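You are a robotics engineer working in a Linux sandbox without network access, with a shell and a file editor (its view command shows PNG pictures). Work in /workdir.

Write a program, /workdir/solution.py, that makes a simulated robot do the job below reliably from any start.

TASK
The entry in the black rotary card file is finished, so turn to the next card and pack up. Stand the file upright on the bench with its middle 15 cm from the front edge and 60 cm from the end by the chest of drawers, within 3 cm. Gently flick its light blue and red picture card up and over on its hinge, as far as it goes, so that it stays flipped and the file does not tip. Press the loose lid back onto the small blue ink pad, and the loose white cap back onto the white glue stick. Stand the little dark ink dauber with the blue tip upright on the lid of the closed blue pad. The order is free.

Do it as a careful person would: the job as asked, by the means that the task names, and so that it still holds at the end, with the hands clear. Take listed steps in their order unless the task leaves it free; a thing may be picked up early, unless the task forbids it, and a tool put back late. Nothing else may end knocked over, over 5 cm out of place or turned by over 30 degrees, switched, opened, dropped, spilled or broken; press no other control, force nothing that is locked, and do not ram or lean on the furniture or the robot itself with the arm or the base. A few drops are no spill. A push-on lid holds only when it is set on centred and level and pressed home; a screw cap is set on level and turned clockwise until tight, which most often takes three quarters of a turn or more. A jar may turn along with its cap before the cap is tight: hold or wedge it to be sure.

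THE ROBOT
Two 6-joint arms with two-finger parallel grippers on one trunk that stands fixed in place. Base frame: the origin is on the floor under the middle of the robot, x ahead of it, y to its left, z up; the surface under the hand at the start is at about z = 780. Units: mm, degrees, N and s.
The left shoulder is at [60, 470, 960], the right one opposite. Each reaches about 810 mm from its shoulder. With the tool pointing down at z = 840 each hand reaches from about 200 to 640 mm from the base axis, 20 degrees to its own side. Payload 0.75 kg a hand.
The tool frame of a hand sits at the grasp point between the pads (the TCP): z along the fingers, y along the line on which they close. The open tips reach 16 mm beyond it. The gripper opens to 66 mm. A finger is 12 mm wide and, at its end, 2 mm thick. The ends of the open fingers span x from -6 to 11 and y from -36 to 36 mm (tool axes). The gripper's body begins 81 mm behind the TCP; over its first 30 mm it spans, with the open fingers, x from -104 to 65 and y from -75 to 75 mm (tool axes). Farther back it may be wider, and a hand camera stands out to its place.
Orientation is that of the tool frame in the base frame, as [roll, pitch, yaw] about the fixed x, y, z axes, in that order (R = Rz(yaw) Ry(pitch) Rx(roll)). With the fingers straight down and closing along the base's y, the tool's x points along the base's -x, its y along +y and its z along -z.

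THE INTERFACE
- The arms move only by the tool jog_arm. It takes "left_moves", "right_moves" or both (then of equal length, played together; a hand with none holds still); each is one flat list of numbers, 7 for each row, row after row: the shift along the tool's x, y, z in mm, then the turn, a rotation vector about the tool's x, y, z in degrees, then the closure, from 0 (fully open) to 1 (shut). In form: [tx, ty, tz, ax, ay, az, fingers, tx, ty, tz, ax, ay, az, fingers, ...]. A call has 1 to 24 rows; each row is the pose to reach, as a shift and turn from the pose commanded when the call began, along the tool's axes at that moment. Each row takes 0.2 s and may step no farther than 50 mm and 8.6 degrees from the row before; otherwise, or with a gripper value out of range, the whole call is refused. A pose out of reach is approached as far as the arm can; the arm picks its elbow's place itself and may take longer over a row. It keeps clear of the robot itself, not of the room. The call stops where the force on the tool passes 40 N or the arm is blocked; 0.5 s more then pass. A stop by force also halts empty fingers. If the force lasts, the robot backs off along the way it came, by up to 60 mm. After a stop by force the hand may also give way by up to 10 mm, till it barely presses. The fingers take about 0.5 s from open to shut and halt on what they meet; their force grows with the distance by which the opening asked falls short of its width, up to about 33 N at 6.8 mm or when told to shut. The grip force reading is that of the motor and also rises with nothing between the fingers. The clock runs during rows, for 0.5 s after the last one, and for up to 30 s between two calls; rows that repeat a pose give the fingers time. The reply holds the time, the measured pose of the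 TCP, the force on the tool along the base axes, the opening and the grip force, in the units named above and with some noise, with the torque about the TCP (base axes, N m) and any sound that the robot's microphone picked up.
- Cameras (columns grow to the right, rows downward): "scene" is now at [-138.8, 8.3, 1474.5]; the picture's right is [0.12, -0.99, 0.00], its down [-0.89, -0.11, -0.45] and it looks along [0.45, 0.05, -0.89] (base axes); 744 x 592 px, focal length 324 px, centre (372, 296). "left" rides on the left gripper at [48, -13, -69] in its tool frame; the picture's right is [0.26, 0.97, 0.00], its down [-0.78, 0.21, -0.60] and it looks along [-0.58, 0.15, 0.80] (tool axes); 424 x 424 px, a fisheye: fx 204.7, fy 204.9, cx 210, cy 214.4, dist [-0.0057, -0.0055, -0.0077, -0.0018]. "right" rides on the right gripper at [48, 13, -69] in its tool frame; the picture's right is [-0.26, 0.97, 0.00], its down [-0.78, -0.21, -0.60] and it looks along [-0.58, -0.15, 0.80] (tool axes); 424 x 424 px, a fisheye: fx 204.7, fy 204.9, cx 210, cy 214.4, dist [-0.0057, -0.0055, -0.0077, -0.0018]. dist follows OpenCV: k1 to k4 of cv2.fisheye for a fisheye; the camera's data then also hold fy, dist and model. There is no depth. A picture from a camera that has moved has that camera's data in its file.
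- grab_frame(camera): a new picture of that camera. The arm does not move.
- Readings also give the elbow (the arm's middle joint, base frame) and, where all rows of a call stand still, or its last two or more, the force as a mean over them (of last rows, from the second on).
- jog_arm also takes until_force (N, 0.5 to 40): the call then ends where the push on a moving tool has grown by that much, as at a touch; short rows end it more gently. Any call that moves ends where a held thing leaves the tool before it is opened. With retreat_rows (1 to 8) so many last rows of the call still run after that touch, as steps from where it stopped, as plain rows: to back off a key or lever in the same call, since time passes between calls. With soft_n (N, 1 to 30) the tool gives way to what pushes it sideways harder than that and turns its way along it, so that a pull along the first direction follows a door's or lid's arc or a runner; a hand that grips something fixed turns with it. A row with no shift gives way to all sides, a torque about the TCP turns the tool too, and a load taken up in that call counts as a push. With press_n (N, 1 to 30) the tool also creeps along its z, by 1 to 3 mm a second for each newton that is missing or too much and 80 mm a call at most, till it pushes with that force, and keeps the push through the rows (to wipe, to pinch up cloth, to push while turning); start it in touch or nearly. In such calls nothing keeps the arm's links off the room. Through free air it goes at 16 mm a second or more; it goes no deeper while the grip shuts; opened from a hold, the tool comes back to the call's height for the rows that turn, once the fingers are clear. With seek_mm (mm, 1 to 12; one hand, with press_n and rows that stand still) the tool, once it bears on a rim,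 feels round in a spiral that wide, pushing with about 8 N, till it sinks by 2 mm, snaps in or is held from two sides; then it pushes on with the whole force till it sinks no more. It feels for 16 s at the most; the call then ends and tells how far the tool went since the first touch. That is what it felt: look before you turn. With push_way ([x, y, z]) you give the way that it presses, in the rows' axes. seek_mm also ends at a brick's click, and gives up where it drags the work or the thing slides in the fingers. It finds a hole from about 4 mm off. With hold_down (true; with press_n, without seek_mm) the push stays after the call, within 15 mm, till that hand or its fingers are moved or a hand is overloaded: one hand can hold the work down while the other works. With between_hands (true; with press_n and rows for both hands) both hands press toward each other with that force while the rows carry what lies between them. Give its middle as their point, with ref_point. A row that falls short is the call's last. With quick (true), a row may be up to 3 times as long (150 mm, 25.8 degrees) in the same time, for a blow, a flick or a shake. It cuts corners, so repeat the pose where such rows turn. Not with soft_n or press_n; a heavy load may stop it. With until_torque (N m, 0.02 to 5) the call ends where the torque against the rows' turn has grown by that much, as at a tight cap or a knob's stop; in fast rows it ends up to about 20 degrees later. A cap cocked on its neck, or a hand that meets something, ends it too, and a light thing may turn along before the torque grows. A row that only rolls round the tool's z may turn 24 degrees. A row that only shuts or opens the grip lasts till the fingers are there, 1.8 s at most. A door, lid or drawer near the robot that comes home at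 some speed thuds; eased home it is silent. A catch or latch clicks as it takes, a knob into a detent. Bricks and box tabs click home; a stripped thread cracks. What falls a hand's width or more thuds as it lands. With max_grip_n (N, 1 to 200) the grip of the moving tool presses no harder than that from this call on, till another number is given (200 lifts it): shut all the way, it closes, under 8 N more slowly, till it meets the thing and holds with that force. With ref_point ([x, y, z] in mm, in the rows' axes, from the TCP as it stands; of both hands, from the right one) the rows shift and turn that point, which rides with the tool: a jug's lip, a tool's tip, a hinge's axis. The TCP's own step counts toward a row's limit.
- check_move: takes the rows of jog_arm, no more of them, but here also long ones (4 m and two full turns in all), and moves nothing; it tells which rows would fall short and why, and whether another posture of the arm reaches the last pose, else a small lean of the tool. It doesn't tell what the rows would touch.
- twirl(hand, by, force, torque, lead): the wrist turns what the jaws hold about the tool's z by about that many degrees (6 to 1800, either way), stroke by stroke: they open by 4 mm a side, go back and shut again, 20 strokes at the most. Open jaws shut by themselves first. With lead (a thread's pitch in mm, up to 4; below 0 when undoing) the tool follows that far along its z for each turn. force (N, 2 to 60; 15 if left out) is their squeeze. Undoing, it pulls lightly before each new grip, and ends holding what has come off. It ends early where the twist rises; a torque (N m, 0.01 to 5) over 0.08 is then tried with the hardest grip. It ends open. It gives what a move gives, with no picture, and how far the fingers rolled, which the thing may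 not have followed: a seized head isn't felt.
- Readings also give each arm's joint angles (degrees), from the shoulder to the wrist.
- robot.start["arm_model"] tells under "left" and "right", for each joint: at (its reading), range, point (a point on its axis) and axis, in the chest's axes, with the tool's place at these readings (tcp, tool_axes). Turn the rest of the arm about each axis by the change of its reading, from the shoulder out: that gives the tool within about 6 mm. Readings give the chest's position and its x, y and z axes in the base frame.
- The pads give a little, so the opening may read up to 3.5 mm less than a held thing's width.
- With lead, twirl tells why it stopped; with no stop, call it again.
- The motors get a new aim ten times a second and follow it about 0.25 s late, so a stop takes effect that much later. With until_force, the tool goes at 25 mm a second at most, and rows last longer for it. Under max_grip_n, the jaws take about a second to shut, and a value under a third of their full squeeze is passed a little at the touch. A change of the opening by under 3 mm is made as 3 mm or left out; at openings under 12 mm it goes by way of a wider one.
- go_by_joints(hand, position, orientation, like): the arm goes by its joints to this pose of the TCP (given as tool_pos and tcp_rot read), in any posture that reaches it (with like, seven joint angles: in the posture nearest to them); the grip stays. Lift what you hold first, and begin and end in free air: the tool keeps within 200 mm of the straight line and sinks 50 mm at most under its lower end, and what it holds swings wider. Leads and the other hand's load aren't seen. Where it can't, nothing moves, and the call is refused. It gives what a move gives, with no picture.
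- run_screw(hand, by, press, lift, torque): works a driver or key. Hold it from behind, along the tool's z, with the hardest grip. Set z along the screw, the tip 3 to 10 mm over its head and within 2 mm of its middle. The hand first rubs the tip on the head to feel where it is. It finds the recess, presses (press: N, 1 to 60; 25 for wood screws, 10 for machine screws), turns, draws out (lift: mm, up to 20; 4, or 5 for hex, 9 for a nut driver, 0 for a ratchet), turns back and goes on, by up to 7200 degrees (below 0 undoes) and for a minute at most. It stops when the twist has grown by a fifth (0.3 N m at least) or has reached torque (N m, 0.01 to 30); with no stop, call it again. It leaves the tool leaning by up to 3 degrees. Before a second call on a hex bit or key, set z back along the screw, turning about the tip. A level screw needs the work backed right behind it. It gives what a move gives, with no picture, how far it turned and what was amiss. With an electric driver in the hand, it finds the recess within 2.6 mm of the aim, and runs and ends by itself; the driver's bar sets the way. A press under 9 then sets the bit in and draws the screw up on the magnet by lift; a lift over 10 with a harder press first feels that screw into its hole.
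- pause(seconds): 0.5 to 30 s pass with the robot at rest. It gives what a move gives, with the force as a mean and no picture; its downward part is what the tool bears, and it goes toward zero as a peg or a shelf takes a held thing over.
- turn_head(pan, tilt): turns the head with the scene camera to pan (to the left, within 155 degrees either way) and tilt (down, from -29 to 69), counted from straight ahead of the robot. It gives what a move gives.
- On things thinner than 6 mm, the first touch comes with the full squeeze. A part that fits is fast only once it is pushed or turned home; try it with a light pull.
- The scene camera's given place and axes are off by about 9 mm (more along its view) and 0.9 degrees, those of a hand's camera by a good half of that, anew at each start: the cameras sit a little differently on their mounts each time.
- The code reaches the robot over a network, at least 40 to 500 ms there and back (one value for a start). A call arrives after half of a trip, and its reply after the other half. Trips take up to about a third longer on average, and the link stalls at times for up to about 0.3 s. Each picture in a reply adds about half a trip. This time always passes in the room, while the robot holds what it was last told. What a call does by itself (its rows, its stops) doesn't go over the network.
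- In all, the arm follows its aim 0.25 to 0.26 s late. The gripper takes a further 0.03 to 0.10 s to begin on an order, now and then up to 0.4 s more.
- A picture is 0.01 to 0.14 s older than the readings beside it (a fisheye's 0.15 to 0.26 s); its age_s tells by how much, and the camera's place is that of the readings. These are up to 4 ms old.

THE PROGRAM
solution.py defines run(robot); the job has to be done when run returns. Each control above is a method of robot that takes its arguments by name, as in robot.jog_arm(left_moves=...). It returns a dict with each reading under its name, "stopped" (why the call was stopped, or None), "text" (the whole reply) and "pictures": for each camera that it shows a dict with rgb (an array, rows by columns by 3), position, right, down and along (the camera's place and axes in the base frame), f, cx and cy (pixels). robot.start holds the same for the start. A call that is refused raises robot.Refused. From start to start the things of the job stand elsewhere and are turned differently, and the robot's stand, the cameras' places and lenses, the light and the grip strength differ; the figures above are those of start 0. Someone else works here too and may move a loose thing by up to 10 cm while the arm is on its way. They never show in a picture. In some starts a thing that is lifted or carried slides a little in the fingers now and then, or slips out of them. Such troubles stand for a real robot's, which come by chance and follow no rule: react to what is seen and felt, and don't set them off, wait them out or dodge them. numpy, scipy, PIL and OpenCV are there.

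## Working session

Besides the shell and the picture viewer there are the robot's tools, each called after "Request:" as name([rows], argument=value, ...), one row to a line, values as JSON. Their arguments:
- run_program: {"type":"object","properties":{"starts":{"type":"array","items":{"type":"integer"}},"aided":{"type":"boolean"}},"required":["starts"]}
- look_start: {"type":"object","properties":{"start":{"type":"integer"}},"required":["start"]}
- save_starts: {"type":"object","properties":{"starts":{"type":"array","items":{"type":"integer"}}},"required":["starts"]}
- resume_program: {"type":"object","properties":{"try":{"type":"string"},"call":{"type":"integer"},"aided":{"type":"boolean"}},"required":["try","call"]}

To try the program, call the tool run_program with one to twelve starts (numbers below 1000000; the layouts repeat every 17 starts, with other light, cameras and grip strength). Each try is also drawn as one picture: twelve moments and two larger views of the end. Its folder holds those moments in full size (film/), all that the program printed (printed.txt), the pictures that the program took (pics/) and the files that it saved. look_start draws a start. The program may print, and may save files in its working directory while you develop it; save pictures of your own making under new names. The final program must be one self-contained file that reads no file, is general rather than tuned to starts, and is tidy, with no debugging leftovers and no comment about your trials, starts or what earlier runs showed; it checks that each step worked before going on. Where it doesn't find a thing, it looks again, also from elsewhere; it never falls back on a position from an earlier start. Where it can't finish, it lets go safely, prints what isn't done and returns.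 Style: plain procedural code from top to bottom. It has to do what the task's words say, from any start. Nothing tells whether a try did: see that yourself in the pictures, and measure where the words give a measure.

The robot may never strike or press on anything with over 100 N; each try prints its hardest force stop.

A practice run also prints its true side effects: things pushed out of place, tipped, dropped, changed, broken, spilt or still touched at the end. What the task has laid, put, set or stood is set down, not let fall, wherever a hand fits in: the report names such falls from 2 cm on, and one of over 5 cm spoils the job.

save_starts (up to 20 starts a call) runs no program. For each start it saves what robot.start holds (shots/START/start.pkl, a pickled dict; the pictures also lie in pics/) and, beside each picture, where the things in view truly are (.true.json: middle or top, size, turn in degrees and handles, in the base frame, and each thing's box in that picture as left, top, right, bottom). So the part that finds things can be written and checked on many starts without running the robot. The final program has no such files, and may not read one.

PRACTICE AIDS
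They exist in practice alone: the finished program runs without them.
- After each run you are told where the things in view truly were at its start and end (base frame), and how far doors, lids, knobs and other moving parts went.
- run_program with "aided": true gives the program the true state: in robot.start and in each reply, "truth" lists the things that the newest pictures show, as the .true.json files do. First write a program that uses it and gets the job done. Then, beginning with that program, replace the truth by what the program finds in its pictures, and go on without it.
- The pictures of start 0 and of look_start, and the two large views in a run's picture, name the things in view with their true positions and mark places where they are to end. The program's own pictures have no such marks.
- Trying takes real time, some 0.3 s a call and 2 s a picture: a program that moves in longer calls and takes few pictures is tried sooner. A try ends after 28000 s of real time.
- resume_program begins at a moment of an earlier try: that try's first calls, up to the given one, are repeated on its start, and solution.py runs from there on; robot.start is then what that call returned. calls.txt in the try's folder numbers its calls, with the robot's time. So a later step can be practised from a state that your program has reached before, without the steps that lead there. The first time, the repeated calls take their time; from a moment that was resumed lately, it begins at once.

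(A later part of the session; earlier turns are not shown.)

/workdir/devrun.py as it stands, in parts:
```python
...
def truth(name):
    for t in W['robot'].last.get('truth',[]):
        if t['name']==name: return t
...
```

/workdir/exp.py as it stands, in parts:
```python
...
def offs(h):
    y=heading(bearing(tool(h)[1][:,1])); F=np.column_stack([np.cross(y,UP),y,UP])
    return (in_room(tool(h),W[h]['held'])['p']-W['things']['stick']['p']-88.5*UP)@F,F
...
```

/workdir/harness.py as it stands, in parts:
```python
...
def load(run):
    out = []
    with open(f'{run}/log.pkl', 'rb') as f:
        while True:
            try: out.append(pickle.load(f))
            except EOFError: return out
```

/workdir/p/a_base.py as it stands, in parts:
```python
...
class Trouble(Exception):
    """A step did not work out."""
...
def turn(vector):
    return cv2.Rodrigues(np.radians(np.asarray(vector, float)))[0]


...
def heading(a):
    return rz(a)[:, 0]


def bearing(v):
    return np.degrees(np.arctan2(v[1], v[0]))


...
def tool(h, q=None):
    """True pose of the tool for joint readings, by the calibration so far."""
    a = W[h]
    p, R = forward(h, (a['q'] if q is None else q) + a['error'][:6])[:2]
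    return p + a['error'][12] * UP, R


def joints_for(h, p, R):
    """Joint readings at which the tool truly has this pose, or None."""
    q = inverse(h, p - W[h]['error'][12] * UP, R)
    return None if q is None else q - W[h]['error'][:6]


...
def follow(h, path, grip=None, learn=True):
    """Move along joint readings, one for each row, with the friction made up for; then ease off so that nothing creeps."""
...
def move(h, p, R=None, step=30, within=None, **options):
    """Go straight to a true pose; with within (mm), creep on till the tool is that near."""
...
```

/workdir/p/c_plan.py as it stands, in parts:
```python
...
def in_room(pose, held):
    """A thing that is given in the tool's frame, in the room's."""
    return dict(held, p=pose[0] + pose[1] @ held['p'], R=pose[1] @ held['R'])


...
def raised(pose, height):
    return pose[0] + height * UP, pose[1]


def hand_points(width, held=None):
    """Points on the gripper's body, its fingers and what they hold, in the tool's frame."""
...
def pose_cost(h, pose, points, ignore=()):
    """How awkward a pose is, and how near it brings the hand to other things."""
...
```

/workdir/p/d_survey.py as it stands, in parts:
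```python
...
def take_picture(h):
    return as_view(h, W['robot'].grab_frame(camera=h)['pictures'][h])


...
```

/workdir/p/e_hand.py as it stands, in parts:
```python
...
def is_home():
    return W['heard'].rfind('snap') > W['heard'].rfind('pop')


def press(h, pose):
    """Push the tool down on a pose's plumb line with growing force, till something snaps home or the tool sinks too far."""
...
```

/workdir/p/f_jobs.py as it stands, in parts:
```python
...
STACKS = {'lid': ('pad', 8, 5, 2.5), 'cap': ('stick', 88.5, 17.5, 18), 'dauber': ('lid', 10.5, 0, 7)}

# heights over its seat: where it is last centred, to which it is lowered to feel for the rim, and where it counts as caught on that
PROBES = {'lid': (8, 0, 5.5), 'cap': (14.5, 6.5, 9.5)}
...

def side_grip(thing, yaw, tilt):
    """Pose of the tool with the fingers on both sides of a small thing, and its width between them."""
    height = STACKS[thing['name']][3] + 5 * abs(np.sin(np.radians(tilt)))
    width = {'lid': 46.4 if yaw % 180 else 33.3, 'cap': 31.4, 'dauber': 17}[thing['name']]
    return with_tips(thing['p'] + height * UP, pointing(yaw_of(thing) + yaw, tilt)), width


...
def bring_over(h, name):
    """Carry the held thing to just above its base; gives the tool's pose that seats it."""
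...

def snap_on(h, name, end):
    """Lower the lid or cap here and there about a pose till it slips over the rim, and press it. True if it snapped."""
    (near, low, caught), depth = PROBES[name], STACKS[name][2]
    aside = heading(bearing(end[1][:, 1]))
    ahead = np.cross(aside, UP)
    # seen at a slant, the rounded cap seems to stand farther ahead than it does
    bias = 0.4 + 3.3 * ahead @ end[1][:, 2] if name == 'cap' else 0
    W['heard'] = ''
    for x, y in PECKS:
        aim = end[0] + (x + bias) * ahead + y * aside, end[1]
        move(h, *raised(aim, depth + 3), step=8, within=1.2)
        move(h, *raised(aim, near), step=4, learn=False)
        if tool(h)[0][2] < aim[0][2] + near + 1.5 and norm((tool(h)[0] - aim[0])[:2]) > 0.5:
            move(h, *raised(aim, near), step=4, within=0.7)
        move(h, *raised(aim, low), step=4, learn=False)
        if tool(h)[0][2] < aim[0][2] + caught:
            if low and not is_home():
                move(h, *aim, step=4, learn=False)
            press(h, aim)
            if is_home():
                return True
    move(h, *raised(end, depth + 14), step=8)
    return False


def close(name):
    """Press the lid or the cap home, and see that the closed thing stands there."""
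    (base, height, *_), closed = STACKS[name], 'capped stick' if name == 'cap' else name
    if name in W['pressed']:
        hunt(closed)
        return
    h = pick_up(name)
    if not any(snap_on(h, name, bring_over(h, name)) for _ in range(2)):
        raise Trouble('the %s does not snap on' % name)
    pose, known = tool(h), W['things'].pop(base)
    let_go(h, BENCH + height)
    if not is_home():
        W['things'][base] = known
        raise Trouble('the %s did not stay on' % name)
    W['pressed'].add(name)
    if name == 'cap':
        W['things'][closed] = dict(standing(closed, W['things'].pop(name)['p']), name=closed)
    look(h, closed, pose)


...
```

```bash
cd /workdir; cat > t77.py <<'EOF'
import pickle,glob,sys,numpy as np
for d in sorted(glob.glob(f'runs/{sys.argv[1]}_start*')):
    S=[]
    with open(d+'/state.pkl','rb') as f:
        while True:
            try: S.append(pickle.load(f))
            except EOFError: break
    c=[(s[0],h,round(float(np.degrees(np.arccos(-s[3][h]['held']['R'][2,2]))))) for s in S for h in s[3] if s[3][h]['held'] and s[3][h]['held']['name']=='cap']
    print(d,int(d.split('start')[1])%17,c[:4])
EOF
python t77.py 014
cat > exp2.py <<'EOF'
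end=bring_over(h,'cap'); d,F=offs(h)
low=-heading(W[h]['q'][0]); side=np.cross(UP,low)
print('low',low@F,'tilt',F[:,0]@end[1][:,2])
def poised(aim,z,e,th):
    c=in_room(aim,W[h]['held'])['p']; T=turn(th*side)
    return c+z*UP+e*low+T@(aim[0]-c),T@aim[1]
for name,way in P['v'].items():
  out=[]; way=np.array(way,float)
  for k in range(P['n']):
    x,y=[(0,0),(1.5,0),(-1.5,0),(0,1.5),(0,-1.5),(2.5,0),(-2.5,0),(0,2.5),(0,-2.5),(1.5,1.5),(-1.5,-1.5),(1.5,-1.5),(-1.5,1.5)][k]
    aim=end[0]+F@[x+P['c'][0]+P['c'][1]*F[:,0]@end[1][:,2],y,0],end[1]
    move(h,*poised(aim,*way[0,1:]),step=12,within=1.0)
    move(h,*poised(aim,*way[1,1:]),step=4,learn=False); d0=offs(h)[0]
    path=[a[1:]+(b[1:]-a[1:])*(t+1)/b[0] for a,b in zip(way[1:],way[2:]) for t in range(int(b[0]))]
    follow(h,[joints_for(h,*poised(aim,*s)) for s in path],learn=False); d1=offs(h)[0]
    move(h,*raised(aim,21),step=8,learn=False)
    take_picture(h)
    c,s=truth('glue stick cap'),truth('glue stick')
    out.append('(%.1f %.1f) %.0f>%.0f'%(x,y,d0[2],d1[2])+(' t%.0f'%c['tilt'] if c and c['tilt']>1.5 else ''))
    if W['heard']: print('heard',W['heard']); break
  print(name,'; '.join(out),s['centre'])
  end=bring_over(h,'cap')
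EOF
echo '{"run":"014_start135","call":101,"c":[0,2.5],"n":13,"v":{"c":[[0,21,0.5,12],[0,12.5,1,12],[4,11.5,-2,12],[6,4,0,0]],"d":[[0,21,0,4],[0,14.5,0,4],[3,14.5,2.5,4],[3,12,2.5,12],[4,11.5,-2,12],[6,4,0,0]]}}' > exp.json
```

```text
runs/014_start102 0 [(89, 'right', 12), (91, 'right', 12), (93, 'right', 12), (95, 'right', 12)]
runs/014_start103 1 [(81, 'right', 24), (83, 'right', 24), (85, 'right', 24), (87, 'right', 24)]
runs/014_start104 2 [(93, 'right', 12), (95, 'right', 12), (97, 'right', 12), (99, 'right', 12)]
runs/014_start105 3 [(101, 'right', 0), (103, 'right', 0), (105, 'right', 0), (107, 'right', 0)]
runs/014_start106 4 [(93, 'right', 12), (95, 'right', 12), (97, 'right', 12), (99, 'right', 12)]
runs/014_start107 5 [(85, 'right', 12), (87, 'right', 12), (89, 'right', 12), (91, 'right', 12)]
runs/014_start111 9 [(99, 'right', 24), (101, 'right', 24), (103, 'right', 24), (105, 'right', 24)]
runs/014_start114 12 [(87, 'right', 24), (89, 'right', 24), (91, 'right', 24), (93, 'right', 24)]
runs/014_start118 16 [(88, 'right', 24), (90, 'right', 24), (92, 'right', 24), (94, 'right', 24)]
runs/014_start120 1 [(86, 'right', 24), (88, 'right', 24), (90, 'right', 24), (92, 'right', 24)]
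runs/014_start128 9 [(87, 'right', 24), (89, 'right', 24), (91, 'right', 24), (93, 'right', 24)]
runs/014_start135 16 [(95, 'right', 24), (97, 'right', 24), (99, 'right', 24), (101, 'right', 24)]
```

Request:
resume_program(try="014_start135", call=101, aided=true)

```text
start 135: the program ran to its end; ended at 580 s after 187 calls; force stops 0; side effects: glue stick/cap is still touched; picture: runs/020_start135/film.png
truly, at the start (base frame, mm): rotary card file middle [500.0, -54.0, 817.0], turned 171.0 degrees; bench front strip top [410.0, 280.0, 780.0], turned -90.0 degrees; front art card middle [502.0, -37.0, 846.0], turned to 0.0 degrees (shut 0.0, open -138.0); blue ink pad middle [577.0, 196.0, 786.0], turned 136.0 degrees; glue stick middle [604.0, -299.0, 833.0], turned 117.0 degrees; blue ink dauber middle [490.0, 316.0, 793.0], turned 38.0 degrees; blue ink pad lid middle [450.0, 220.0, 785.0], turned -90.0 degrees; glue stick cap middle [430.0, -170.0, 797.0], turned -90.0 degrees; back art card middle [494.0, -90.0, 851.0], turned to -0.0 degrees (shut 0.0, open 138.0); card file knob middle [498.0, -65.0, 824.0], turned to -0.0 degrees (shut 0.0, open 360.0); wet wipes pack middle [717.0, -162.0, 788.0], turned -84.0 degrees
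truly, at the end (base frame, mm): rotary card file middle [432.0, 57.0, 817.0], turned 165.0 degrees; bench front strip top [410.0, 280.0, 780.0], turned -90.0 degrees; front art card middle [423.0, 22.0, 852.0], turned to -138.0 degrees (shut 0.0, open -138.0); blue ink pad middle [577.0, 196.0, 786.0], turned 136.0 degrees; glue stick middle [604.0, -299.0, 833.0], turned 117.0 degrees; blue ink dauber middle [490.0, 316.0, 793.0], turned 38.0 degrees; blue ink pad lid middle [450.0, 220.0, 785.0], turned -90.0 degrees; glue stick cap middle [604.0, -300.0, 914.0], turned -73.0 degrees; manila tag middle [725.0, -365.0, 780.0], turned -94.0 degrees; wet wipes pack middle [717.0, -162.0, 788.0], turned -84.0 degrees; kraft card middle [720.0, -485.0, 780.0], turned -87.0 degrees; blank postcard middle [850.0, -375.0, 780.0], turned -2.0 degrees; stained wipe middle [836.0, -178.0, 780.0], its own corners [[799.0, -118.0, 780.0], [797.0, -221.0, 780.0], [857.0, -228.0, 780.0], [873.0, -134.0, 780.0]], 100% lying open; blank postcard middle [845.0, -485.0, 780.0], turned 3.0 degrees; acrylic stamp block middle [885.0, -173.0, 786.0], turned -85.0 degrees; white paper sheet middle [809.0, -70.0, 781.0], its own corners [[741.0, 26.0, 782.0], [761.0, -157.0, 780.0], [879.0, -174.0, 780.0], [855.0, 25.0, 782.0]], 100% lying open
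truly, parts that move: front art card turns from 0 (shut) to -138 (open) degrees: 0 at the start, -138 to 0 on the way, -138 at the end; back art card turns from 0 (shut) to 138 (open) degrees: -0 at the start, -0 to -0 on the way, -0 at the end; card file knob turns from 0 (shut) to 360 (open) degrees: -0 at the start, -0 to -0 on the way, -0 at the end
low [-1. -0.  0.] tilt 0.4059259507232777
c (0.0 0.0) 13>4; (1.5 0.0) 14>3; (-1.5 0.0) 12>5; (0.0 1.5) 12>3; (0.0 -1.5) 13>6; (2.5 0.0) 13>3; (-2.5 0.0) 15>12; (0.0 2.5) 13>5; (0.0 -2.5) 13>4; (1.5 1.5) 11>5; (-1.5 -1.5) 15>6; (1.5 -1.5) 13>4; (-1.5 1.5) 12>3 [604.0, -299.0, 833.0]
d (0.0 0.0) 15>3; (1.5 0.0) 13>3; (-1.5 0.0) 12>5; (0.0 1.5) 14>5; (0.0 -1.5) 14>4; (2.5 0.0) 15>6; (-2.5 0.0) 15>5; (0.0 2.5) 15>5; (0.0 -2.5) 15>4; (1.5 1.5) 18>4; (-1.5 -1.5) 15>4; (1.5 -1.5) 16>4; (-1.5 1.5) 14>5 [604.0, -299.0, 833.0]
```

```bash
cd /workdir; cat p/c_plan.py p/d_survey.py
```

```text
# ---------------------------------------------------------------- keeping clear

BODY = np.vstack([grid([-104, 66, -75, 76], 18.75, -81).reshape(-1, 3),
                  block(170, 150, [-111, -160], 1) - [20, 0, 0], block(40, 60, [-60], 12) + [55, 0, 0]])

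# upright boxes with round corners: half sizes without the corner, the corner's radius, and the height
SOLIDS = {'file': (42, 42, 15, 86), 'flipped': (42, 42, 15, 86), 'stick': (0, 0, 16, 106), 'capped stick': (0, 0, 16, 122),
          'cap': (0, 0, 16, 34), 'dauber': (0, 0, 8, 25), 'pad': (22, 15.5, 1, 13), 'lid': (22, 15.5, 1, 11)}


def in_room(pose, held):
    """A thing that is given in the tool's frame, in the room's."""
    return dict(held, p=pose[0] + pose[1] @ held['p'], R=pose[1] @ held['R'])


def in_hand(pose, thing):
    return dict(thing, p=(thing['p'] - pose[0]) @ pose[1], R=pose[1].T @ thing['R'])


def tool_for(thing, held):
    """Pose of the tool that brings what it holds to the pose of thing."""
    R = thing['R'] @ held['R'].T
    return thing['p'] - R @ held['p'], R


def yaw_of(thing):
    return bearing(thing['R'][:, 0])


def raised(pose, height):
    return pose[0] + height * UP, pose[1]


def hand_points(width, held=None):
    """Points on the gripper's body, its fingers and what they hold, in the tool's frame."""
    parts = [BODY, finger_sections(width, [0, 6, 12, 20, 30, 42, 55, 70, 85]).reshape(-1, 3)]
    if held:
        x, y, radius, height = SOLIDS[held['kind']]
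        outline = block(2 * (x + radius), 2 * (y + radius), [0, height], radius)
        parts += [placed(held, outline + (np.roll(outline, 1, 0) - outline) * t) for t in (0, 0.25, 0.5, 0.75)]
    return np.vstack(parts)


def gaps(pose, points, ignore=()):
    """How far points of the hand stay from the bench, how far its body does, and how far they stay from each thing."""
    points = pose[0] + points @ pose[1].T
    found = [points[:, 2].min() - BENCH, points[:len(BODY), 2].min() - BENCH]
    for name, thing in W['things'].items():
        if name not in ignore:
            x, y, radius, height = SOLIDS[thing['kind']]
            d = (points - thing['p']) @ thing['R']
            side = np.maximum(np.abs(d[:, :2]) - [x, y], 0)
            side, top = np.hypot(side[:, 0], side[:, 1]) - radius, d[:, 2] - height
            found.append((np.hypot(np.maximum(side, 0), np.maximum(top, 0)) + np.minimum(np.maximum(side, top), 0)).min())
    return np.array(found)


def stretch(h, pose):
    """Distance of the wrist from the shoulder."""
    return norm(pose[0] - W[h]['links'][2] * pose[1][:, 2] - W[h]['shoulder'])


def strain(h, pose):
    """How awkward a pose is: friction reads as force where the arm is stretched, and the wrist has its limits."""
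    reach = stretch(h, pose)
    q = joints_for(h, *pose) if reach < 584 else None
    if q is None or np.minimum(q + W[h]['error'][:6] - LOW, HIGH - q - W[h]['error'][:6]).min() < 2.5:
        return np.inf
    over = np.array([reach - 510, 34 - q[4], q[4] - 108, abs(q[5]) - 145, abs(q[3])]) / [35, 8, 8, 12, 70]
    return (np.maximum(over, 0) ** 2).sum()


def pose_cost(h, pose, points, ignore=()):
    """How awkward a pose is, and how near it brings the hand to other things."""
    cost = strain(h, pose)
    if np.isfinite(cost):
        room = gaps(pose, points, ignore)[1:].min()
        cost += (max(0, 25 - room) / 8) ** 2 if room > 4 else np.inf
    return cost


def misgiving(h, pose):
    """How much a pose is like those with which a step has failed."""
    return sum(5 * max(0, 1 - norm(rotvec(pose[1] @ R.T)) / 40) for hand, p, R in W['failed'] if hand == h and norm(p - pose[0]) < 40)


def route(h, start, end, points, step=40, ignore=(), highest=190):
    """Legs of joint readings between two poses on which the hand and its load stay clear, as low as can be; or None."""
    ends = np.array([gaps(pose, points, ignore) for pose in (start, end)])
    least, farthest = np.minimum(20, 0.7 * ends.min(0) - 2), max(572, stretch(h, start) + 3, stretch(h, end) + 3)

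    def clear(path):
        poses = (tool(h, q) for q in path or ())
        return path and all(stretch(h, pose) < farthest and (gaps(pose, points, ignore) > least).all() for pose in poses)

    def way_out(pose, rise, aside):
        inward = -heading(bearing(pose[0] - W[h]['shoulder']))
        for back in (0, 0.3, 0.6, 1):
            top = pose[0] + rise * (UP + back * inward) + aside, pose[1]
            if norm(top[0] - pose[0]) == 0 or (np.isfinite(strain(h, top)) and clear(straight(h, pose, top, step))):
                return top
        return None

    across, none = heading(bearing(end[0] - start[0]) + 90), np.zeros(3)
    asides = [far * heading(way) for far in (50, 100) for way in range(0, 360, 45)]
    detours = [(none, none)] + [(aside, none) for aside in asides] + [(none, aside) for aside in asides]
    heights = [0] + [height for height in (25, 50, 80, 115, 150, 190) if ends[:, 0].min() < height <= highest]
    options = sorted(((height, detour) for height in heights for detour in detours), key=lambda o: o[0] + 1.2 * norm(sum(o[1])))
    for height, detour in options:
        a, b = (way_out(pose, max(0, height - low), aside) for pose, low, aside in zip((start, end), ends[:, 0], detour))
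        for bow in (0, 50, -50, 100, -100, None) if a and b else ():
            path = swing(h, joints_for(h, *a), joints_for(h, *b)) if bow is None else straight(h, a, b, step, bow * across)
            if clear(path):
                return [leg for leg in (norm(a[0] - start[0]) and straight(h, start, a, step), path,
                                        norm(b[0] - end[0]) and straight(h, b, end, step)) if leg]
    return None


def travel(h, pose, grip=None, step=40):
    """Take the hand to a pose by a clear way."""
    a = W[h]
    width = max(a['width'], 0 if grip is None else 66 * (1 - grip))
    way = h, tool(h), pose, hand_points(width, a['held']), step
    legs = (a['held'] and route(*way, highest=25)) or route(*way)
    if legs is None:
        raise Trouble('no clear way for the %s hand to %s' % (h, np.round(pose[0])))
    for leg in legs:
        follow(h, leg, grip)


def parking(h):
    return np.array([300, 450 * SIDE[h], BENCH + 300]), pointing(0)


def park(h):
    if norm(tool(h)[0] - parking(h)[0]) > 40:
        travel(h, parking(h))


def use(h):
    """Get the other hand out of the way."""
    park('left' if h == 'right' else 'right')


# ---------------------------------------------------------------- getting to know the hands, the bench and the things

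SURVEY = ((400, 440, 210, 0, 0), (460, 400, 180, -25, 0), (500, 330, 200, 15, 12), (390, 280, 160, 55, 0),
          (510, 200, 175, -5, 10), (400, 130, 190, -85, 0), (480, 50, 185, -30, 25))

THINGS = ('file', 'stick', 'cap', 'pad', 'lid', 'dauber')

# how else than usual a thing may look, and how well a fit of each kind must rate
GUISES = {'file': ('flipped',)}
LEAST_RATE = {'file': 0.36, 'flipped': 0.35, 'stick': 0.57, 'capped stick': 0.4, 'cap': 0.6, 'pad': 0.5, 'lid': 0.5, 'dauber': 0.57}


def leaning(h, p, yaw, out=0):
    """Tool axes at p: fingers down and camera facing yaw, then leant away from the shoulder by out."""
    return turn(-out * heading(bearing(p - W[h]['shoulder']) + 90)) @ pointing(yaw)


def take_picture(h):
    return as_view(h, W['robot'].grab_frame(camera=h)['pictures'][h])


def survey(h):
    """Pictures of the hand's side of the bench, from well above all that stands on it."""
    views = []
    for x, y, height, yaw, out in SURVEY:
        p = np.array([x, y * SIDE[h], BENCH + height])
        follow(h, swing(h, W[h]['q'], joints_for(h, p, leaning(h, p, yaw * SIDE[h], out))), 0)
        views.append(take_picture(h))
    return views


def calibrate(h, views):
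    a = W[h]
    if find_fingers(h, views):
        a['error'][6:12] = a['tips'][0]
    for reach, back, scales in ((12, 1, [30, 15, 8, 4, 3, 2]), (8, 3, [8, 4, 3, 2]), (3, 4, [3, 2, 2])):
        pairs = [(one, two) for i, one in enumerate(views) for two in views[max(0, i - back):i]]
        a['matches'] = [match for match in (match_grain(*pair, reach) for pair in pairs) if match]
        fit_errors(h, scales)


def find(name, views, box, floor=BENCH):
    """The thing as it stands within a box, or where it was last seen; or None."""
    known, fits = W['things'].get(name), []
    for kind in (name, *GUISES.get(name, ())):
        starts = guesses(kind, views, box, floor) + ([standing(kind, known['p'], yaw_of(known), floor)] if known else [])
        fits += [thing for start in starts if (thing := rated(start, views))['rate'] > LEAST_RATE[kind]]
    return dict(max(fits, key=lambda thing: thing['rate']), name=name) if fits else None


def around(p, reach):
    return [p[0] - reach, p[0] + reach, p[1] - reach, p[1] + reach]


def tie_frames(found, scene):
    """Turn each arm's base and correct the head's camera, so that all three see the things in the same places."""
    p0, R0 = scene['pose']

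    def place(source, thing, x):
        at = thing['p'] + SOLIDS[thing['kind']][3] * 0.6 * UP
        if source in SIDE:
            return W[source]['shoulder'] + rz(x[int(source == 'right')]) @ (at - W[source]['shoulder'])
        way, eye = turn(x[5:]) @ (at - p0), p0 + x[2:5]
        return eye + way * (at[2] - eye[2]) / way[2]

    def misses(x):
        out = [x / [1.5, 1.5, 9, 9, 12, 0.9, 0.9, 0.9] / 3]
        for name in THINGS:
            at = [place(source, things[name], x) for source, things in found.items() if things.get(name)]
            out += [(a - b)[:2] / 6 for i, a in enumerate(at) for b in at[:i]]
        return np.concatenate(out)

    x = least_squares(misses, least_squares(misses, np.zeros(8), loss='soft_l1').x, loss='cauchy').x
    scene['pose'] = p0 + x[2:5], turn(x[5:]) @ R0
    for h, angle in zip(SIDE, x):
        W[h]['error'][0] += angle


def measure_bench(views):
    """The bare strip of the bench, and the place for the file."""
    (_, front_way, front), (_, end_way, end) = bench_edges(views)
    ways = np.array([heading(front_way)[:2], heading(end_way)[:2]])
    corner = np.linalg.solve(ways, [front, end])
    W['free'] = [corner[0] + 25, corner[0] + 400, corner[1] + 30, corner[1] + 1100]
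    W['goal'] = np.r_[np.linalg.solve(ways, [front + 150, end + 600]), BENCH]


def get_to_know():
    for h in SIDE:
        anchor(h, joints_for(h, *parking(h)))
    take_readings(W['robot'].turn_head(pan=0, tilt=54))
    scene = take_picture('scene')
    measure_bench([scene])
    views, found = {}, {}
    for h in ('right', 'left'):
        use(h)
        views[h] = survey(h)
        calibrate(h, views[h])
        found[h] = {name: find(name, views[h], np.add(W['free'], [0, 40, 0, 0])) for name in THINGS}
    found['scene'] = {name: find(name, [scene], around(thing['p'], 60)) for name in ('file', 'stick', 'cap', 'dauber')
                      if (thing := found['left'][name] or found['right'][name])}
    tie_frames(found, scene)
    measure_bench([scene])
    for name in THINGS:
        if thing := find(name, views['left'] + views['right'], np.add(W['free'], [0, 40, 0, 0])):
            W['things'][name] = thing
```

```bash
cd /workdir; mkdir -p old/p014; cp p/*.py old/p014/; python - <<'EOF'
import re
s=open('p/f_jobs.py').read()
a=s.index("# heights over its seat: where it is last centred"); b=s.index("def side_grip")
s=s[:a]+'''# The way down, leg by leg: rows, height over the seat, and shift and tilt toward one side. The cap fits its neck closely,
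# so that side of its rim is first hung beside the neck and drawn against it; only then is the cap set level.
WAYS = {'lid': ((0, 8, 0, 0), (2, 6, 0, 0), (4, 0, 0, 0)),
        'cap': ((0, 21, 0, 4), (4, 14.5, 0, 4), (3, 14.5, 2.5, 4), (3, 12, 2.5, 12), (4, 11.5, -2, 12), (6, 4, 0, 0))}

# the height over its seat from which it counts as caught on the rim
CAUGHT = {'lid': 5.5, 'cap': 9}

# offsets, ahead of the camera and across, at which it is tried in turn
OFFSETS = ((0, 0), (0, 0), (1.5, 0), (-1.5, 0), (0, 1.5), (0, -1.5))


'''+s[b:]
a=s.index("def snap_on"); b=s.index("def close(name)")
s=s[:a]+'''def way_down(h, name, end):
    """Poses of the tool, row by row, that bring the lid or cap over the rim of its base; it tilts toward the shoulder if it can."""
    a = W[h]
    foot, points = in_room(end, a['held'])['p'], hand_points(a['width'])
    rows, *columns = np.transpose(WAYS[name])
    stages = np.transpose([np.interp(np.arange(rows.sum() + 1), rows.cumsum(), column) for column in columns])
    for spin in (0, 30, -30, 60, -60, 90, -90, 135, -135, 180):
        low = -heading(a['q'][0] + spin)
        tilts = [turn(tilt * np.cross(UP, low)) for tilt in stages[:, 2]]
        poses = [(foot + height * UP + shift * low + T @ (end[0] - foot), T @ end[1]) for (height, shift, _), T in zip(stages, tilts)]
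        if all(np.isfinite(pose_cost(h, pose, points, [STACKS[name][0]])) for pose in poses):
            return poses
    raise Trouble('no room to put the %s on' % name)


def snap_on(h, name, end, offset):
    """Bring the lid or cap over the rim of its base and press it. True if it snapped."""
    aside = heading(bearing(end[1][:, 1]))
    ahead = np.cross(aside, UP)
    # seen at a slant, the rounded cap seems to stand farther ahead than it does
    bias = 2.5 * ahead @ end[1][:, 2] if name == 'cap' else 0
    aim = end[0] + (offset[0] + bias) * ahead + offset[1] * aside, end[1]
    first, *rest = way_down(h, name, aim)
    W['heard'] = ''
    move(h, *first, step=10, within=0.8)
    follow(h, [joints_for(h, *pose) for pose in rest], learn=False)
    if tool(h)[0][2] < aim[0][2] + CAUGHT[name]:
        if name == 'cap':
            move(h, *aim, step=4, learn=False)
        press(h, aim)
    if not is_home():
        move(h, *raised(end, STACKS[name][2] + 14), step=8)
    return is_home()


'''+s[b:]
s=s.replace("if not any(snap_on(h, name, bring_over(h, name)) for _ in range(2)):","if not any(snap_on(h, name, bring_over(h, name), offset) for offset in OFFSETS):")
open('p/f_jobs.py','w').write(s)
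EOF
cat > exp2.py <<'EOF'
end=bring_over(h,'cap'); d,F=offs(h); out=[]
for k in range(13):
    x,y=[(0,0),(1.5,0),(-1.5,0),(0,1.5),(0,-1.5),(2.5,0),(-2.5,0),(0,2.5),(0,-2.5),(1.5,1.5),(-1.5,-1.5),(1.5,-1.5),(-1.5,1.5)][k]
    aim=end[0]+F@[x+2.5*F[:,0]@end[1][:,2],y,0],end[1]
    first,*rest=way_down(h,'cap',aim)
    move(h,*first,step=10,within=.8); follow(h,[joints_for(h,*p) for p in rest],learn=False); d1=offs(h)[0]
    move(h,*raised(aim,24),step=8,learn=False)
    take_picture(h)
    c,s=truth('glue stick cap'),truth('glue stick')
    out.append('(%.1f %.1f) %.0f'%(x,y,d1[2])+(' t%.0f'%c['tilt'] if c and c['tilt']>1.5 else ''))
    if W['heard']: print('heard',W['heard']); break
print('; '.join(out),s['centre'],snap_on(h,'cap',bring_over(h,'cap'),(0,0)))
EOF
echo '{"run":"014_start111","call":105}' > exp.json
```

```text
(no output)
```

Request:
resume_program(try="014_start111", call=105, aided=true)

```text
start 111: the program ran to its end; ended at 461 s after 92 calls; force stops 0; side effects: glue stick/cap is still touched; picture: runs/021_start111/film.png
truly, at the start (base frame, mm): rotary card file middle [528.0, 132.0, 817.0], turned -4.0 degrees; bench front strip top [360.0, 380.0, 780.0], turned -90.0 degrees; front art card middle [527.0, 114.0, 846.0], turned to 0.0 degrees (shut 0.0, open -138.0); blue ink pad middle [538.0, 378.0, 786.0], turned 91.0 degrees; glue stick middle [441.0, -19.0, 833.0], turned 150.0 degrees; blue ink dauber middle [435.0, 441.0, 793.0], turned 6.0 degrees; blue ink pad lid middle [400.0, 320.0, 785.0], turned -90.0 degrees; glue stick cap middle [380.0, -70.0, 797.0], turned -90.0 degrees; back art card middle [531.0, 168.0, 851.0], turned to -0.0 degrees (shut 0.0, open 138.0); card file knob middle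 [529.0, 143.0, 824.0], turned to -0.0 degrees (shut 0.0, open 360.0); wet wipes pack middle [667.0, -62.0, 788.0], turned -84.0 degrees
truly, at the end (base frame, mm): rotary card file middle [377.0, 143.0, 817.0], turned -45.0 degrees; bench front strip top [360.0, 380.0, 780.0], turned -90.0 degrees; front art card middle [403.0, 169.0, 851.0], turned to -138.0 degrees (shut 0.0, open -138.0); blue ink pad middle [538.0, 378.0, 786.0], turned 91.0 degrees; glue stick middle [440.0, -19.0, 833.0], turned 149.0 degrees; blue ink dauber middle [435.0, 441.0, 793.0], turned 6.0 degrees; blue ink pad lid middle [400.0, 320.0, 785.0], turned -90.0 degrees; glue stick cap middle [440.0, -19.0, 886.0], turned -136.0 degrees; card file knob middle [384.0, 150.0, 824.0], turned to -5.6 degrees (shut 0.0, open 360.0); back art card middle [404.0, 169.0, 848.0], turned to -0.0 degrees (shut 0.0, open 138.0); wet wipes pack middle [667.0, -62.0, 788.0], turned -84.0 degrees; white paper sheet middle [759.0, 30.0, 781.0], its own corners [[691.0, 126.0, 782.0], [711.0, -57.0, 780.0], [829.0, -74.0, 780.0], [805.0, 125.0, 782.0]], 100% lying open; blue roll-off sheet middle [786.0, 31.0, 782.0], its own corners [[671.0, 106.0, 783.0], [704.0, -78.0, 780.0], [772.0, -96.0, 781.0], [868.0, 110.0, 782.0]], 100% lying open; short flat brush middle [771.0, 96.0, 785.0], turned -158.0 degrees; manila tag middle [675.0, -265.0, 780.0], turned -94.0 degrees; stained wipe middle [787.0, -78.0, 780.0], its own corners [[750.0, -18.0, 780.0], [747.0, -121.0, 780.0], [807.0, -128.0, 780.0], [823.0, -34.0, 780.0]], 100% lying open
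truly, parts that move: front art card turns from 0 (shut) to -138 (open) degrees: 0 at the start, -138 to 0 on the way, -138 at the end; back art card turns from 0 (shut) to 138 (open) degrees: -0 at the start, -0 to -0 on the way, -0 at the end; card file knob turns from 0 (shut) to 360 (open) degrees: -0 at the start, -5.6 to 0.2 on the way, -5.6 at the end; water mister pump slides from 0 (shut) to 6 (open) mm: -0 at the start, -0 to -0 on the way, -0 at the end
(0.0 0.0) 3; (1.5 0.0) 3; (-1.5 0.0) 4; (0.0 1.5) 3; (0.0 -1.5) 6; (2.5 0.0) 13; (-2.5 0.0) 3; (0.0 2.5) 6; (0.0 -2.5) 4; (1.5 1.5) 5; (-1.5 -1.5) 4; (1.5 -1.5) 3; (-1.5 1.5) 13 [442.0, -18.0, 833.0] True
```

```bash
cd /workdir; cat p/b_cam.py
```

```text
# ---------------------------------------------------------------- cameras

def picture_axes(picture):
    return Rotation.from_matrix(np.array([picture[k] for k in ('right', 'down', 'along')], float).T).as_matrix()


def as_view(h, picture):
    view = {k: picture[k] for k in ('rgb', 'f', 'cx', 'cy')}
    view.update(hand=h, fy=picture.get('fy', picture['f']), dist=picture.get('dist') if h in SIDE else None)
    if h in SIDE:
        a = W[h]
        p, R, axes, points = forward(h, a['q'])
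        p = p + R @ a['mount'][0]
        moved = np.r_[picture['position'] - p, rotvec(picture_axes(picture) @ (R @ a['mount'][1]).T)]
        moved = np.linalg.lstsq(jacobian(p, axes, points), moved, rcond=1e-3)[0]
        view.update(q=a['q'] + 0.7 * moved, width=a['width'], slip=np.zeros(6))
        a['q'], a['view'] = a['q'] + moved, view
    else:
        view['pose'] = np.array(picture['position'], float), picture_axes(picture)
    return view


def seat(arm, error):
    """Place and axes of a hand's camera in the tool's frame."""
    return arm['mount'][0] + error[:3], turn(error[3:]) @ arm['mount'][1]


def camera(view):
    """Place and axes of the camera when the picture was taken."""
    if 'pose' in view:
        return view['pose']
    a = W[view['hand']]
    p, R = tool(view['hand'], view['q'])
    at, axes = seat(a, a['error'][6:12])
    return p + R @ at + view['slip'][:3], turn(view['slip'][3:]) @ R @ axes


def bent(view, angle):
    k, t = view['dist'], angle * angle
    return angle * (1 + t * (k[0] + t * (k[1] + t * (k[2] + t * k[3]))))


def pixels(view, d):
    """Pixels of directions given in the camera's axes."""
    if view['dist'] is None:
        scale = 1 / np.maximum(d[..., 2], 1e-3)
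    else:
        r = np.hypot(d[..., 0], d[..., 1]) + 1e-6
        scale = bent(view, np.minimum(np.arctan2(r, d[..., 2]), 1.35)) / r
    return np.stack([view['cx'] + view['f'] * d[..., 0] * scale, view['cy'] + view['fy'] * d[..., 1] * scale], -1)


def project(view, points, pose=None):
    p, R = camera(view) if pose is None else pose
    return pixels(view, (points - p) @ R)


def rays(view, u):
    """Directions of pixels in the camera's axes."""
    x = (np.asarray(u, float) - [view['cx'], view['cy']]) / [view['f'], view['fy']]
    r = norm(x)[..., None] + 1e-9
    table = np.linspace(0, 1.35, 200)
    angle = np.arctan(r) if view['dist'] is None else np.interp(r, bent(view, table), table)
    return np.concatenate([x / r * np.sin(angle), np.cos(angle)], -1)


def sample(image, u, outside=0):
    flat = np.asarray(u, np.float32).reshape(-1, u.shape[-2], 2)
    got = cv2.remap(image, flat, None, cv2.INTER_LINEAR, borderValue=[outside] * 4)
    return got.reshape(u.shape[:-1] + image.shape[2:])


def blur(image, sigma):
    return cv2.GaussianBlur(image, (0, 0), sigma)


def grid(box, step, z):
    x, y = np.meshgrid(np.arange(box[0], box[1], step), np.arange(box[2], box[3], step), indexing='ij')
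    return np.stack([x, y, np.full(x.shape, z)], -1).astype(np.float32)


def in_lens(view):
    rows, columns = view['rgb'].shape[:2]
    mask = np.full((rows, columns), view['dist'] is None, np.uint8)
    return cv2.circle(mask, (int(view['cx']), int(view['cy'])), min(rows, columns) // 2 - 4, 1, -1) > 0


def wood_mask(view):
    rgb = blur(view['rgb'].astype(np.float32), 0.8) + 2
    red, yellow = np.log(rgb[..., 0] / rgb[..., 1]), np.log(rgb[..., 1] / rgb[..., 2])
    likely = (yellow > 0.25) & (rgb[..., 0] > 70) & (red > 0.05)
    if likely.sum() < 500:
        return np.zeros(red.shape, np.uint8)
    mask = ((np.abs(red - np.median(red[likely])) < 0.25) & (yellow > 0.6 * np.median(yellow[likely]))
            & (rgb[..., 0] > 0.3 * np.median(rgb[likely, 0])) & in_lens(view))
    return cv2.erode(mask.astype(np.uint8), np.ones((5, 5), np.uint8))


# ---------------------------------------------------------------- calibration of a hand and its camera

ERROR_SPREAD = np.array([0.3, 1, 1, 3, 2, 4, 4, 4, 4, 0.6, 0.6, 0.6, 3])


def grain(view, box):
    """The bench's grain as seen from above at 1 mm a pixel, and where it is seen well."""
    if 'wood' not in view:
        view['wood'] = wood_mask(view)
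    p, R = camera(view)
    d = grid(box, 1, BENCH) - p.astype(np.float32)
    u = pixels(view, d @ R.astype(np.float32))
    rgb = view['rgb'].astype(np.float32)
    shade = sample(np.log(rgb[..., 1] + 0.5 * rgb[..., 2] + 8), u)
    good = sample(view['wood'].astype(np.float32), u) * ((d * d).sum(-1) < -d[..., 2] * view['f'] * 2.8)
    near = blur(good, 1.1)
    band = blur(shade * good, 1.1) / (near + 1e-4) - blur(shade * good, 4) / (blur(good, 4) + 1e-4)
    good = near > 0.97
    limit = 5 * np.median(np.abs(band[good])) if good.any() else 1
    return np.clip(band * good / limit, -1, 1).astype(np.float32), good


def match_grain(one, two, reach):
    """Rays of two views that meet the same bit of grain, each pair with its weight in the bench's plane."""
    spots = np.array([camera(v)[0] for v in (one, two)])
    span = 1.9 * (spots[:, 2] - BENCH)
    free = W['free']
    box = [max(free[0], *(spots[:, 0] - span)), min(free[1], *(spots[:, 0] + span)),
           max(free[2], *(spots[:, 1] - span)), min(free[3], *(spots[:, 1] + span))]
    size, found = 32, []
    if min(box[1] - box[0], box[3] - box[2]) < size + 2 * reach + 4:
        return None
    (A, good_a), (B, good_b) = grain(one, box), grain(two, box)
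    far = np.hypot(*np.mgrid[-reach:reach + 1, -reach:reach + 1]) / reach
    for i in range(reach, A.shape[0] - size - reach, 24):
        for j in range(reach, A.shape[1] - size - reach, 24):
            here = np.s_[i:i + size, j:j + size]
            if good_a[here].mean() < 0.8 or good_b[here].mean() < 0.8:
                continue
            score = cv2.matchTemplate(B[i - reach:i + size + reach, j - reach:j + size + reach], A[here], cv2.TM_CCOEFF_NORMED)
            di, dj = np.array(np.unravel_index(np.argmax(score - 0.1 * far ** 2), score.shape)) - reach
            if score[di + reach, dj + reach] < 0.6:
                continue
            there = np.s_[i + di:i + di + size, j + dj:j + dj + size]
            both = good_a[here] & good_b[there]
            a, b = A[here] / A[here][both].std(), B[there] / B[there][both].std()
            ga, gb = np.array(np.gradient(a))[:, both], np.array(np.gradient(b))[:, both]
            value, ways = np.linalg.eigh((ga @ gb.T + gb @ ga.T) / 2)
            value = np.where(value > 0.12 * value[1], value, 0)
            rest = (a - b)[both]
            shift = np.clip(ways.T @ (ga + gb) @ rest / 2 / (value + 1e-3) * (value > 0), -1, 1)
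            spread = np.sqrt(0.2 ** 2 + 40 * rest.var() / (np.maximum(value, 0) + 1e-3))
            middle = np.array([box[0] + i, box[2] + j]) + np.argwhere(both).mean(0)
            found.append((np.r_[middle, BENCH], np.r_[middle + [di, dj] + ways @ shift, BENCH], ways.T / spread[:, None]))
    if len(found) < 6:
        return None
    first, second, weight = map(np.array, zip(*found))
    return one, two, (first - spots[0]) @ camera(one)[1], (second - spots[1]) @ camera(two)[1], weight


def on_bench(pose, directions):
    """Where a camera's rays meet the bench, and how that changes with a shift and a turn of the camera."""
    p, R = pose
    d = directions @ R.T
    d *= (BENCH - p[2]) / d[:, 2:]
    shift = np.concatenate([np.tile(np.eye(3), (len(d), 1, 1)), np.radians(np.cross(d[:, None], np.eye(3)))], 2)
    return (p + d)[:, :2], shift[:, :2] - (d[:, :2] / d[:, 2:])[..., None] * shift[:, 2:]


def fit_errors(h, scales):
    """Fit the arm's joint offsets and the camera's seat to the matched grain and the fingers' outline."""
    a = W[h]
    views = list({id(v): v for match in a['matches'] for v in match[:2]}.values())
    spread = np.r_[ERROR_SPREAD, np.tile(np.repeat([0.2, 0.04], 3), len(views))]
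    for scale in scales:
        state = np.r_[a['error'], np.ravel([v['slip'] for v in views])]
        H, b, poses, moves = np.diag(spread ** -2), -state / spread ** 2, {}, {}
        for i, v in enumerate(views):
            _, R, axes, points = forward(h, v['q'] + a['error'][:6])
            poses[id(v)], M = camera(v), np.zeros((6, len(state)))
            M[:, :6] = jacobian(poses[id(v)][0], axes, points)
            M[:3, 6:9] = M[3:, 9:12] = R
            M[2, 12] = 1
            M[:, 13 + 6 * i:19 + 6 * i] = np.eye(6)
            moves[id(v)] = M
        for one, two, first, second, weight in a['matches']:
            (x, dx), (y, dy) = on_bench(poses[id(one)], first), on_bench(poses[id(two)], second)
            miss, J = np.einsum('nij,nj->ni', weight, x - y), weight @ np.concatenate([dx, -dy], 2)
            trust = 0.5 / (1 + (norm(miss) / scale) ** 2) ** (1 if scale > 4 else 2)
            M = np.vstack([moves[id(one)], moves[id(two)]])
            H += M.T @ np.einsum('n,nia,nib->ab', trust, J, J) @ M
            b -= M.T @ np.einsum('n,nia,ni->a', trust, J, miss)
        if a['tips']:
            found, firmness = a['tips']
            H[6:12, 6:12] += firmness
            b[6:12] += firmness @ (found - a['error'][6:12])
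        state += np.linalg.solve(H, b)
        a['error'] = state[:13]
        for v, slip in zip(views, state[13:].reshape(-1, 6)):
            v['slip'] = slip
    a['doubt'] = np.linalg.inv(H)[:13, :13]


# ---------------------------------------------------------------- fitting outlines to pictures

def find_edges(image, u, normals, reach, clear=None):
    """How far from each pixel, along its normal, the image rises (a colour image: changes) most steeply, and how steeply."""
    steps = np.arange(-reach - 1.5, reach + 1.6, 0.5)
    line = u[:, None] + steps[:, None] * normals[:, None]
    along = normals[:, None, ::-1] * [1, -1]
    profile = np.mean([sample(image, line + k * along, np.nan) for k in (-1, 0, 1)], 0)
    rise = np.nan_to_num(profile[:, 4:] + profile[:, 3:-1] - profile[:, 1:-3] - profile[:, :-4]) / 2
    if image.ndim == 3:
        rise = norm(rise)
    if clear is not None:
        rise *= sample(clear, line)[:, 2:-2] > 0.99
    peak = np.where((rise[:, 1:-1] >= rise[:, :-2]) & (rise[:, 1:-1] > rise[:, 2:]) & (rise[:, :-2] * rise[:, 2:] != 0), rise[:, 1:-1], 0)
    best = np.argmax(peak * (1 - 0.6 * (steps[3:-3] / reach) ** 2), 1)
    before, top, after = (rise[np.arange(len(u)), best + k] for k in range(3))
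    return steps[best + 3] + 0.25 * (before - after) / np.minimum(before - 2 * top + after, -1e-6), peak[np.arange(len(u)), best]


def fit_outline(x, spread, outline, pictures, reaches, tolerance=1.0):
    """Move a model's parameters x till its edges lie on those of the pictures.

    outline(x, picture) gives the edge points as pixels, and for each a pixel a little way toward the side where
    picture['image'] should be higher. Returns x, its information matrix, and the share of points that found their edge.
    """
    x = np.array(x, float)
    start, spread, swell = x.copy(), np.r_[spread, 0.3], 0.0
    for reach in reaches:
        found = []
        for picture in pictures:
            u, normals, used = outline(x, picture, None)
            offset, rise = find_edges(picture['image'], u, normals, reach, picture.get('clear'))
            visible = np.ones(len(u), bool) if 'clear' not in picture else sample(picture['clear'], u)[...] > 0.99
            strength = np.clip(rise / picture['rise'], 0, 1) ** 2 * (rise > 0.25 * picture['rise'])
            found.append((picture, used, normals, u + offset[:, None] * normals, strength, visible))

        def misses(x):
            return np.concatenate([((outline(x, p, used)[0] - u) * n).sum(1) for p, used, n, u, _, _ in found])

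        strength, visible = (np.concatenate([f[k] for f in found]) for k in (4, 5))
        miss = misses(x)
        J = np.column_stack([(misses(x + 0.05 * e) - miss) / 0.05 for e in np.eye(len(x))] + [np.ones(len(miss))])
        miss, step, off = miss + swell, np.zeros(len(spread)), np.r_[x - start, swell]
        for scale in np.geomspace(reach / 1.5, max(0.5, reach / 6), 6):
            weight = strength / (1 + ((miss + J @ step) / scale) ** 2) ** 2
            H = J.T @ (J * weight[:, None])
            step = -np.linalg.solve(H + np.diag(spread ** -2), J.T @ (weight * miss) + off / spread ** 2)
        x, swell = x + step[:-1], swell + step[-1]
    fits = (np.abs(miss + J @ step) < tolerance) & (strength > 0.1)
    return x, np.linalg.inv(np.linalg.inv(H + np.diag(spread ** -2))[:-1, :-1]), fits.sum() / max(visible.sum(), 0.3 * len(fits))


def edge_pixels(view, pose, points, tangents):
    """Pixels of edge points, and normals that point to the left of the tangents as the camera sees them."""
    u = project(view, points, pose)
    t = project(view, points + 0.1 * tangents, pose) - u
    return u, t[:, ::-1] * [1, -1] / (norm(t)[:, None] + 1e-9)


def line_points(a, b, n):
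    a, b = np.array(a, float), np.array(b, float)
    return np.linspace(a, b, n), np.tile((b - a) / norm(b - a), (n, 1))


def finger_edges(width):
    """The straight edges that bound the fingers as the hand's camera sees them, in the tool's frame."""
    y, parts = width / 2 + 0.25, []
    for s in (-1, 1):
        for a, b, n in (([15.9, y + 19.6, -23.7], [8.25, y + 2.9, 14.3], 14), ([6.4, y, 16.3], [-0.5, y, 16.3], 6),
                        ([-2.7, y + 0.2, 14.3], [-20.0, y + 5.0, -33.7], 16)):
            points, tangents = line_points(np.multiply(a, [1, s, 1]), np.multiply(b, [1, s, 1]), n)
            parts.append((points, -s * tangents))
    return [np.vstack(part) for part in zip(*parts)]


def find_fingers(h, views):
    """Seat of the camera from the outline of the open fingers."""
    a = W[h]
    image = np.percentile([v['rgb'][..., 0] for v in views], 75, axis=0).astype(np.float32)
    edges = finger_edges(views[0]['width'])

    def outline(x, picture, used):
        return *edge_pixels(views[0], seat(a, x), *edges), None

    best = None
    for shift in np.vstack([np.zeros(3), 6 * np.eye(3), -6 * np.eye(3)]):
        fit = fit_outline(np.r_[shift, 0, 0, 0], [20, 20, 20, 3, 3, 3], outline, [dict(image=image, rise=25)], (22, 14, 8, 4, 2))
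        if best is None or fit[2] > best[2]:
            best = fit
        if best[2] > 0.9:
            break
    if best[2] > 0.7:
        a['tips'] = best[0], best[1] * 9
    return best[2] > 0.7
```

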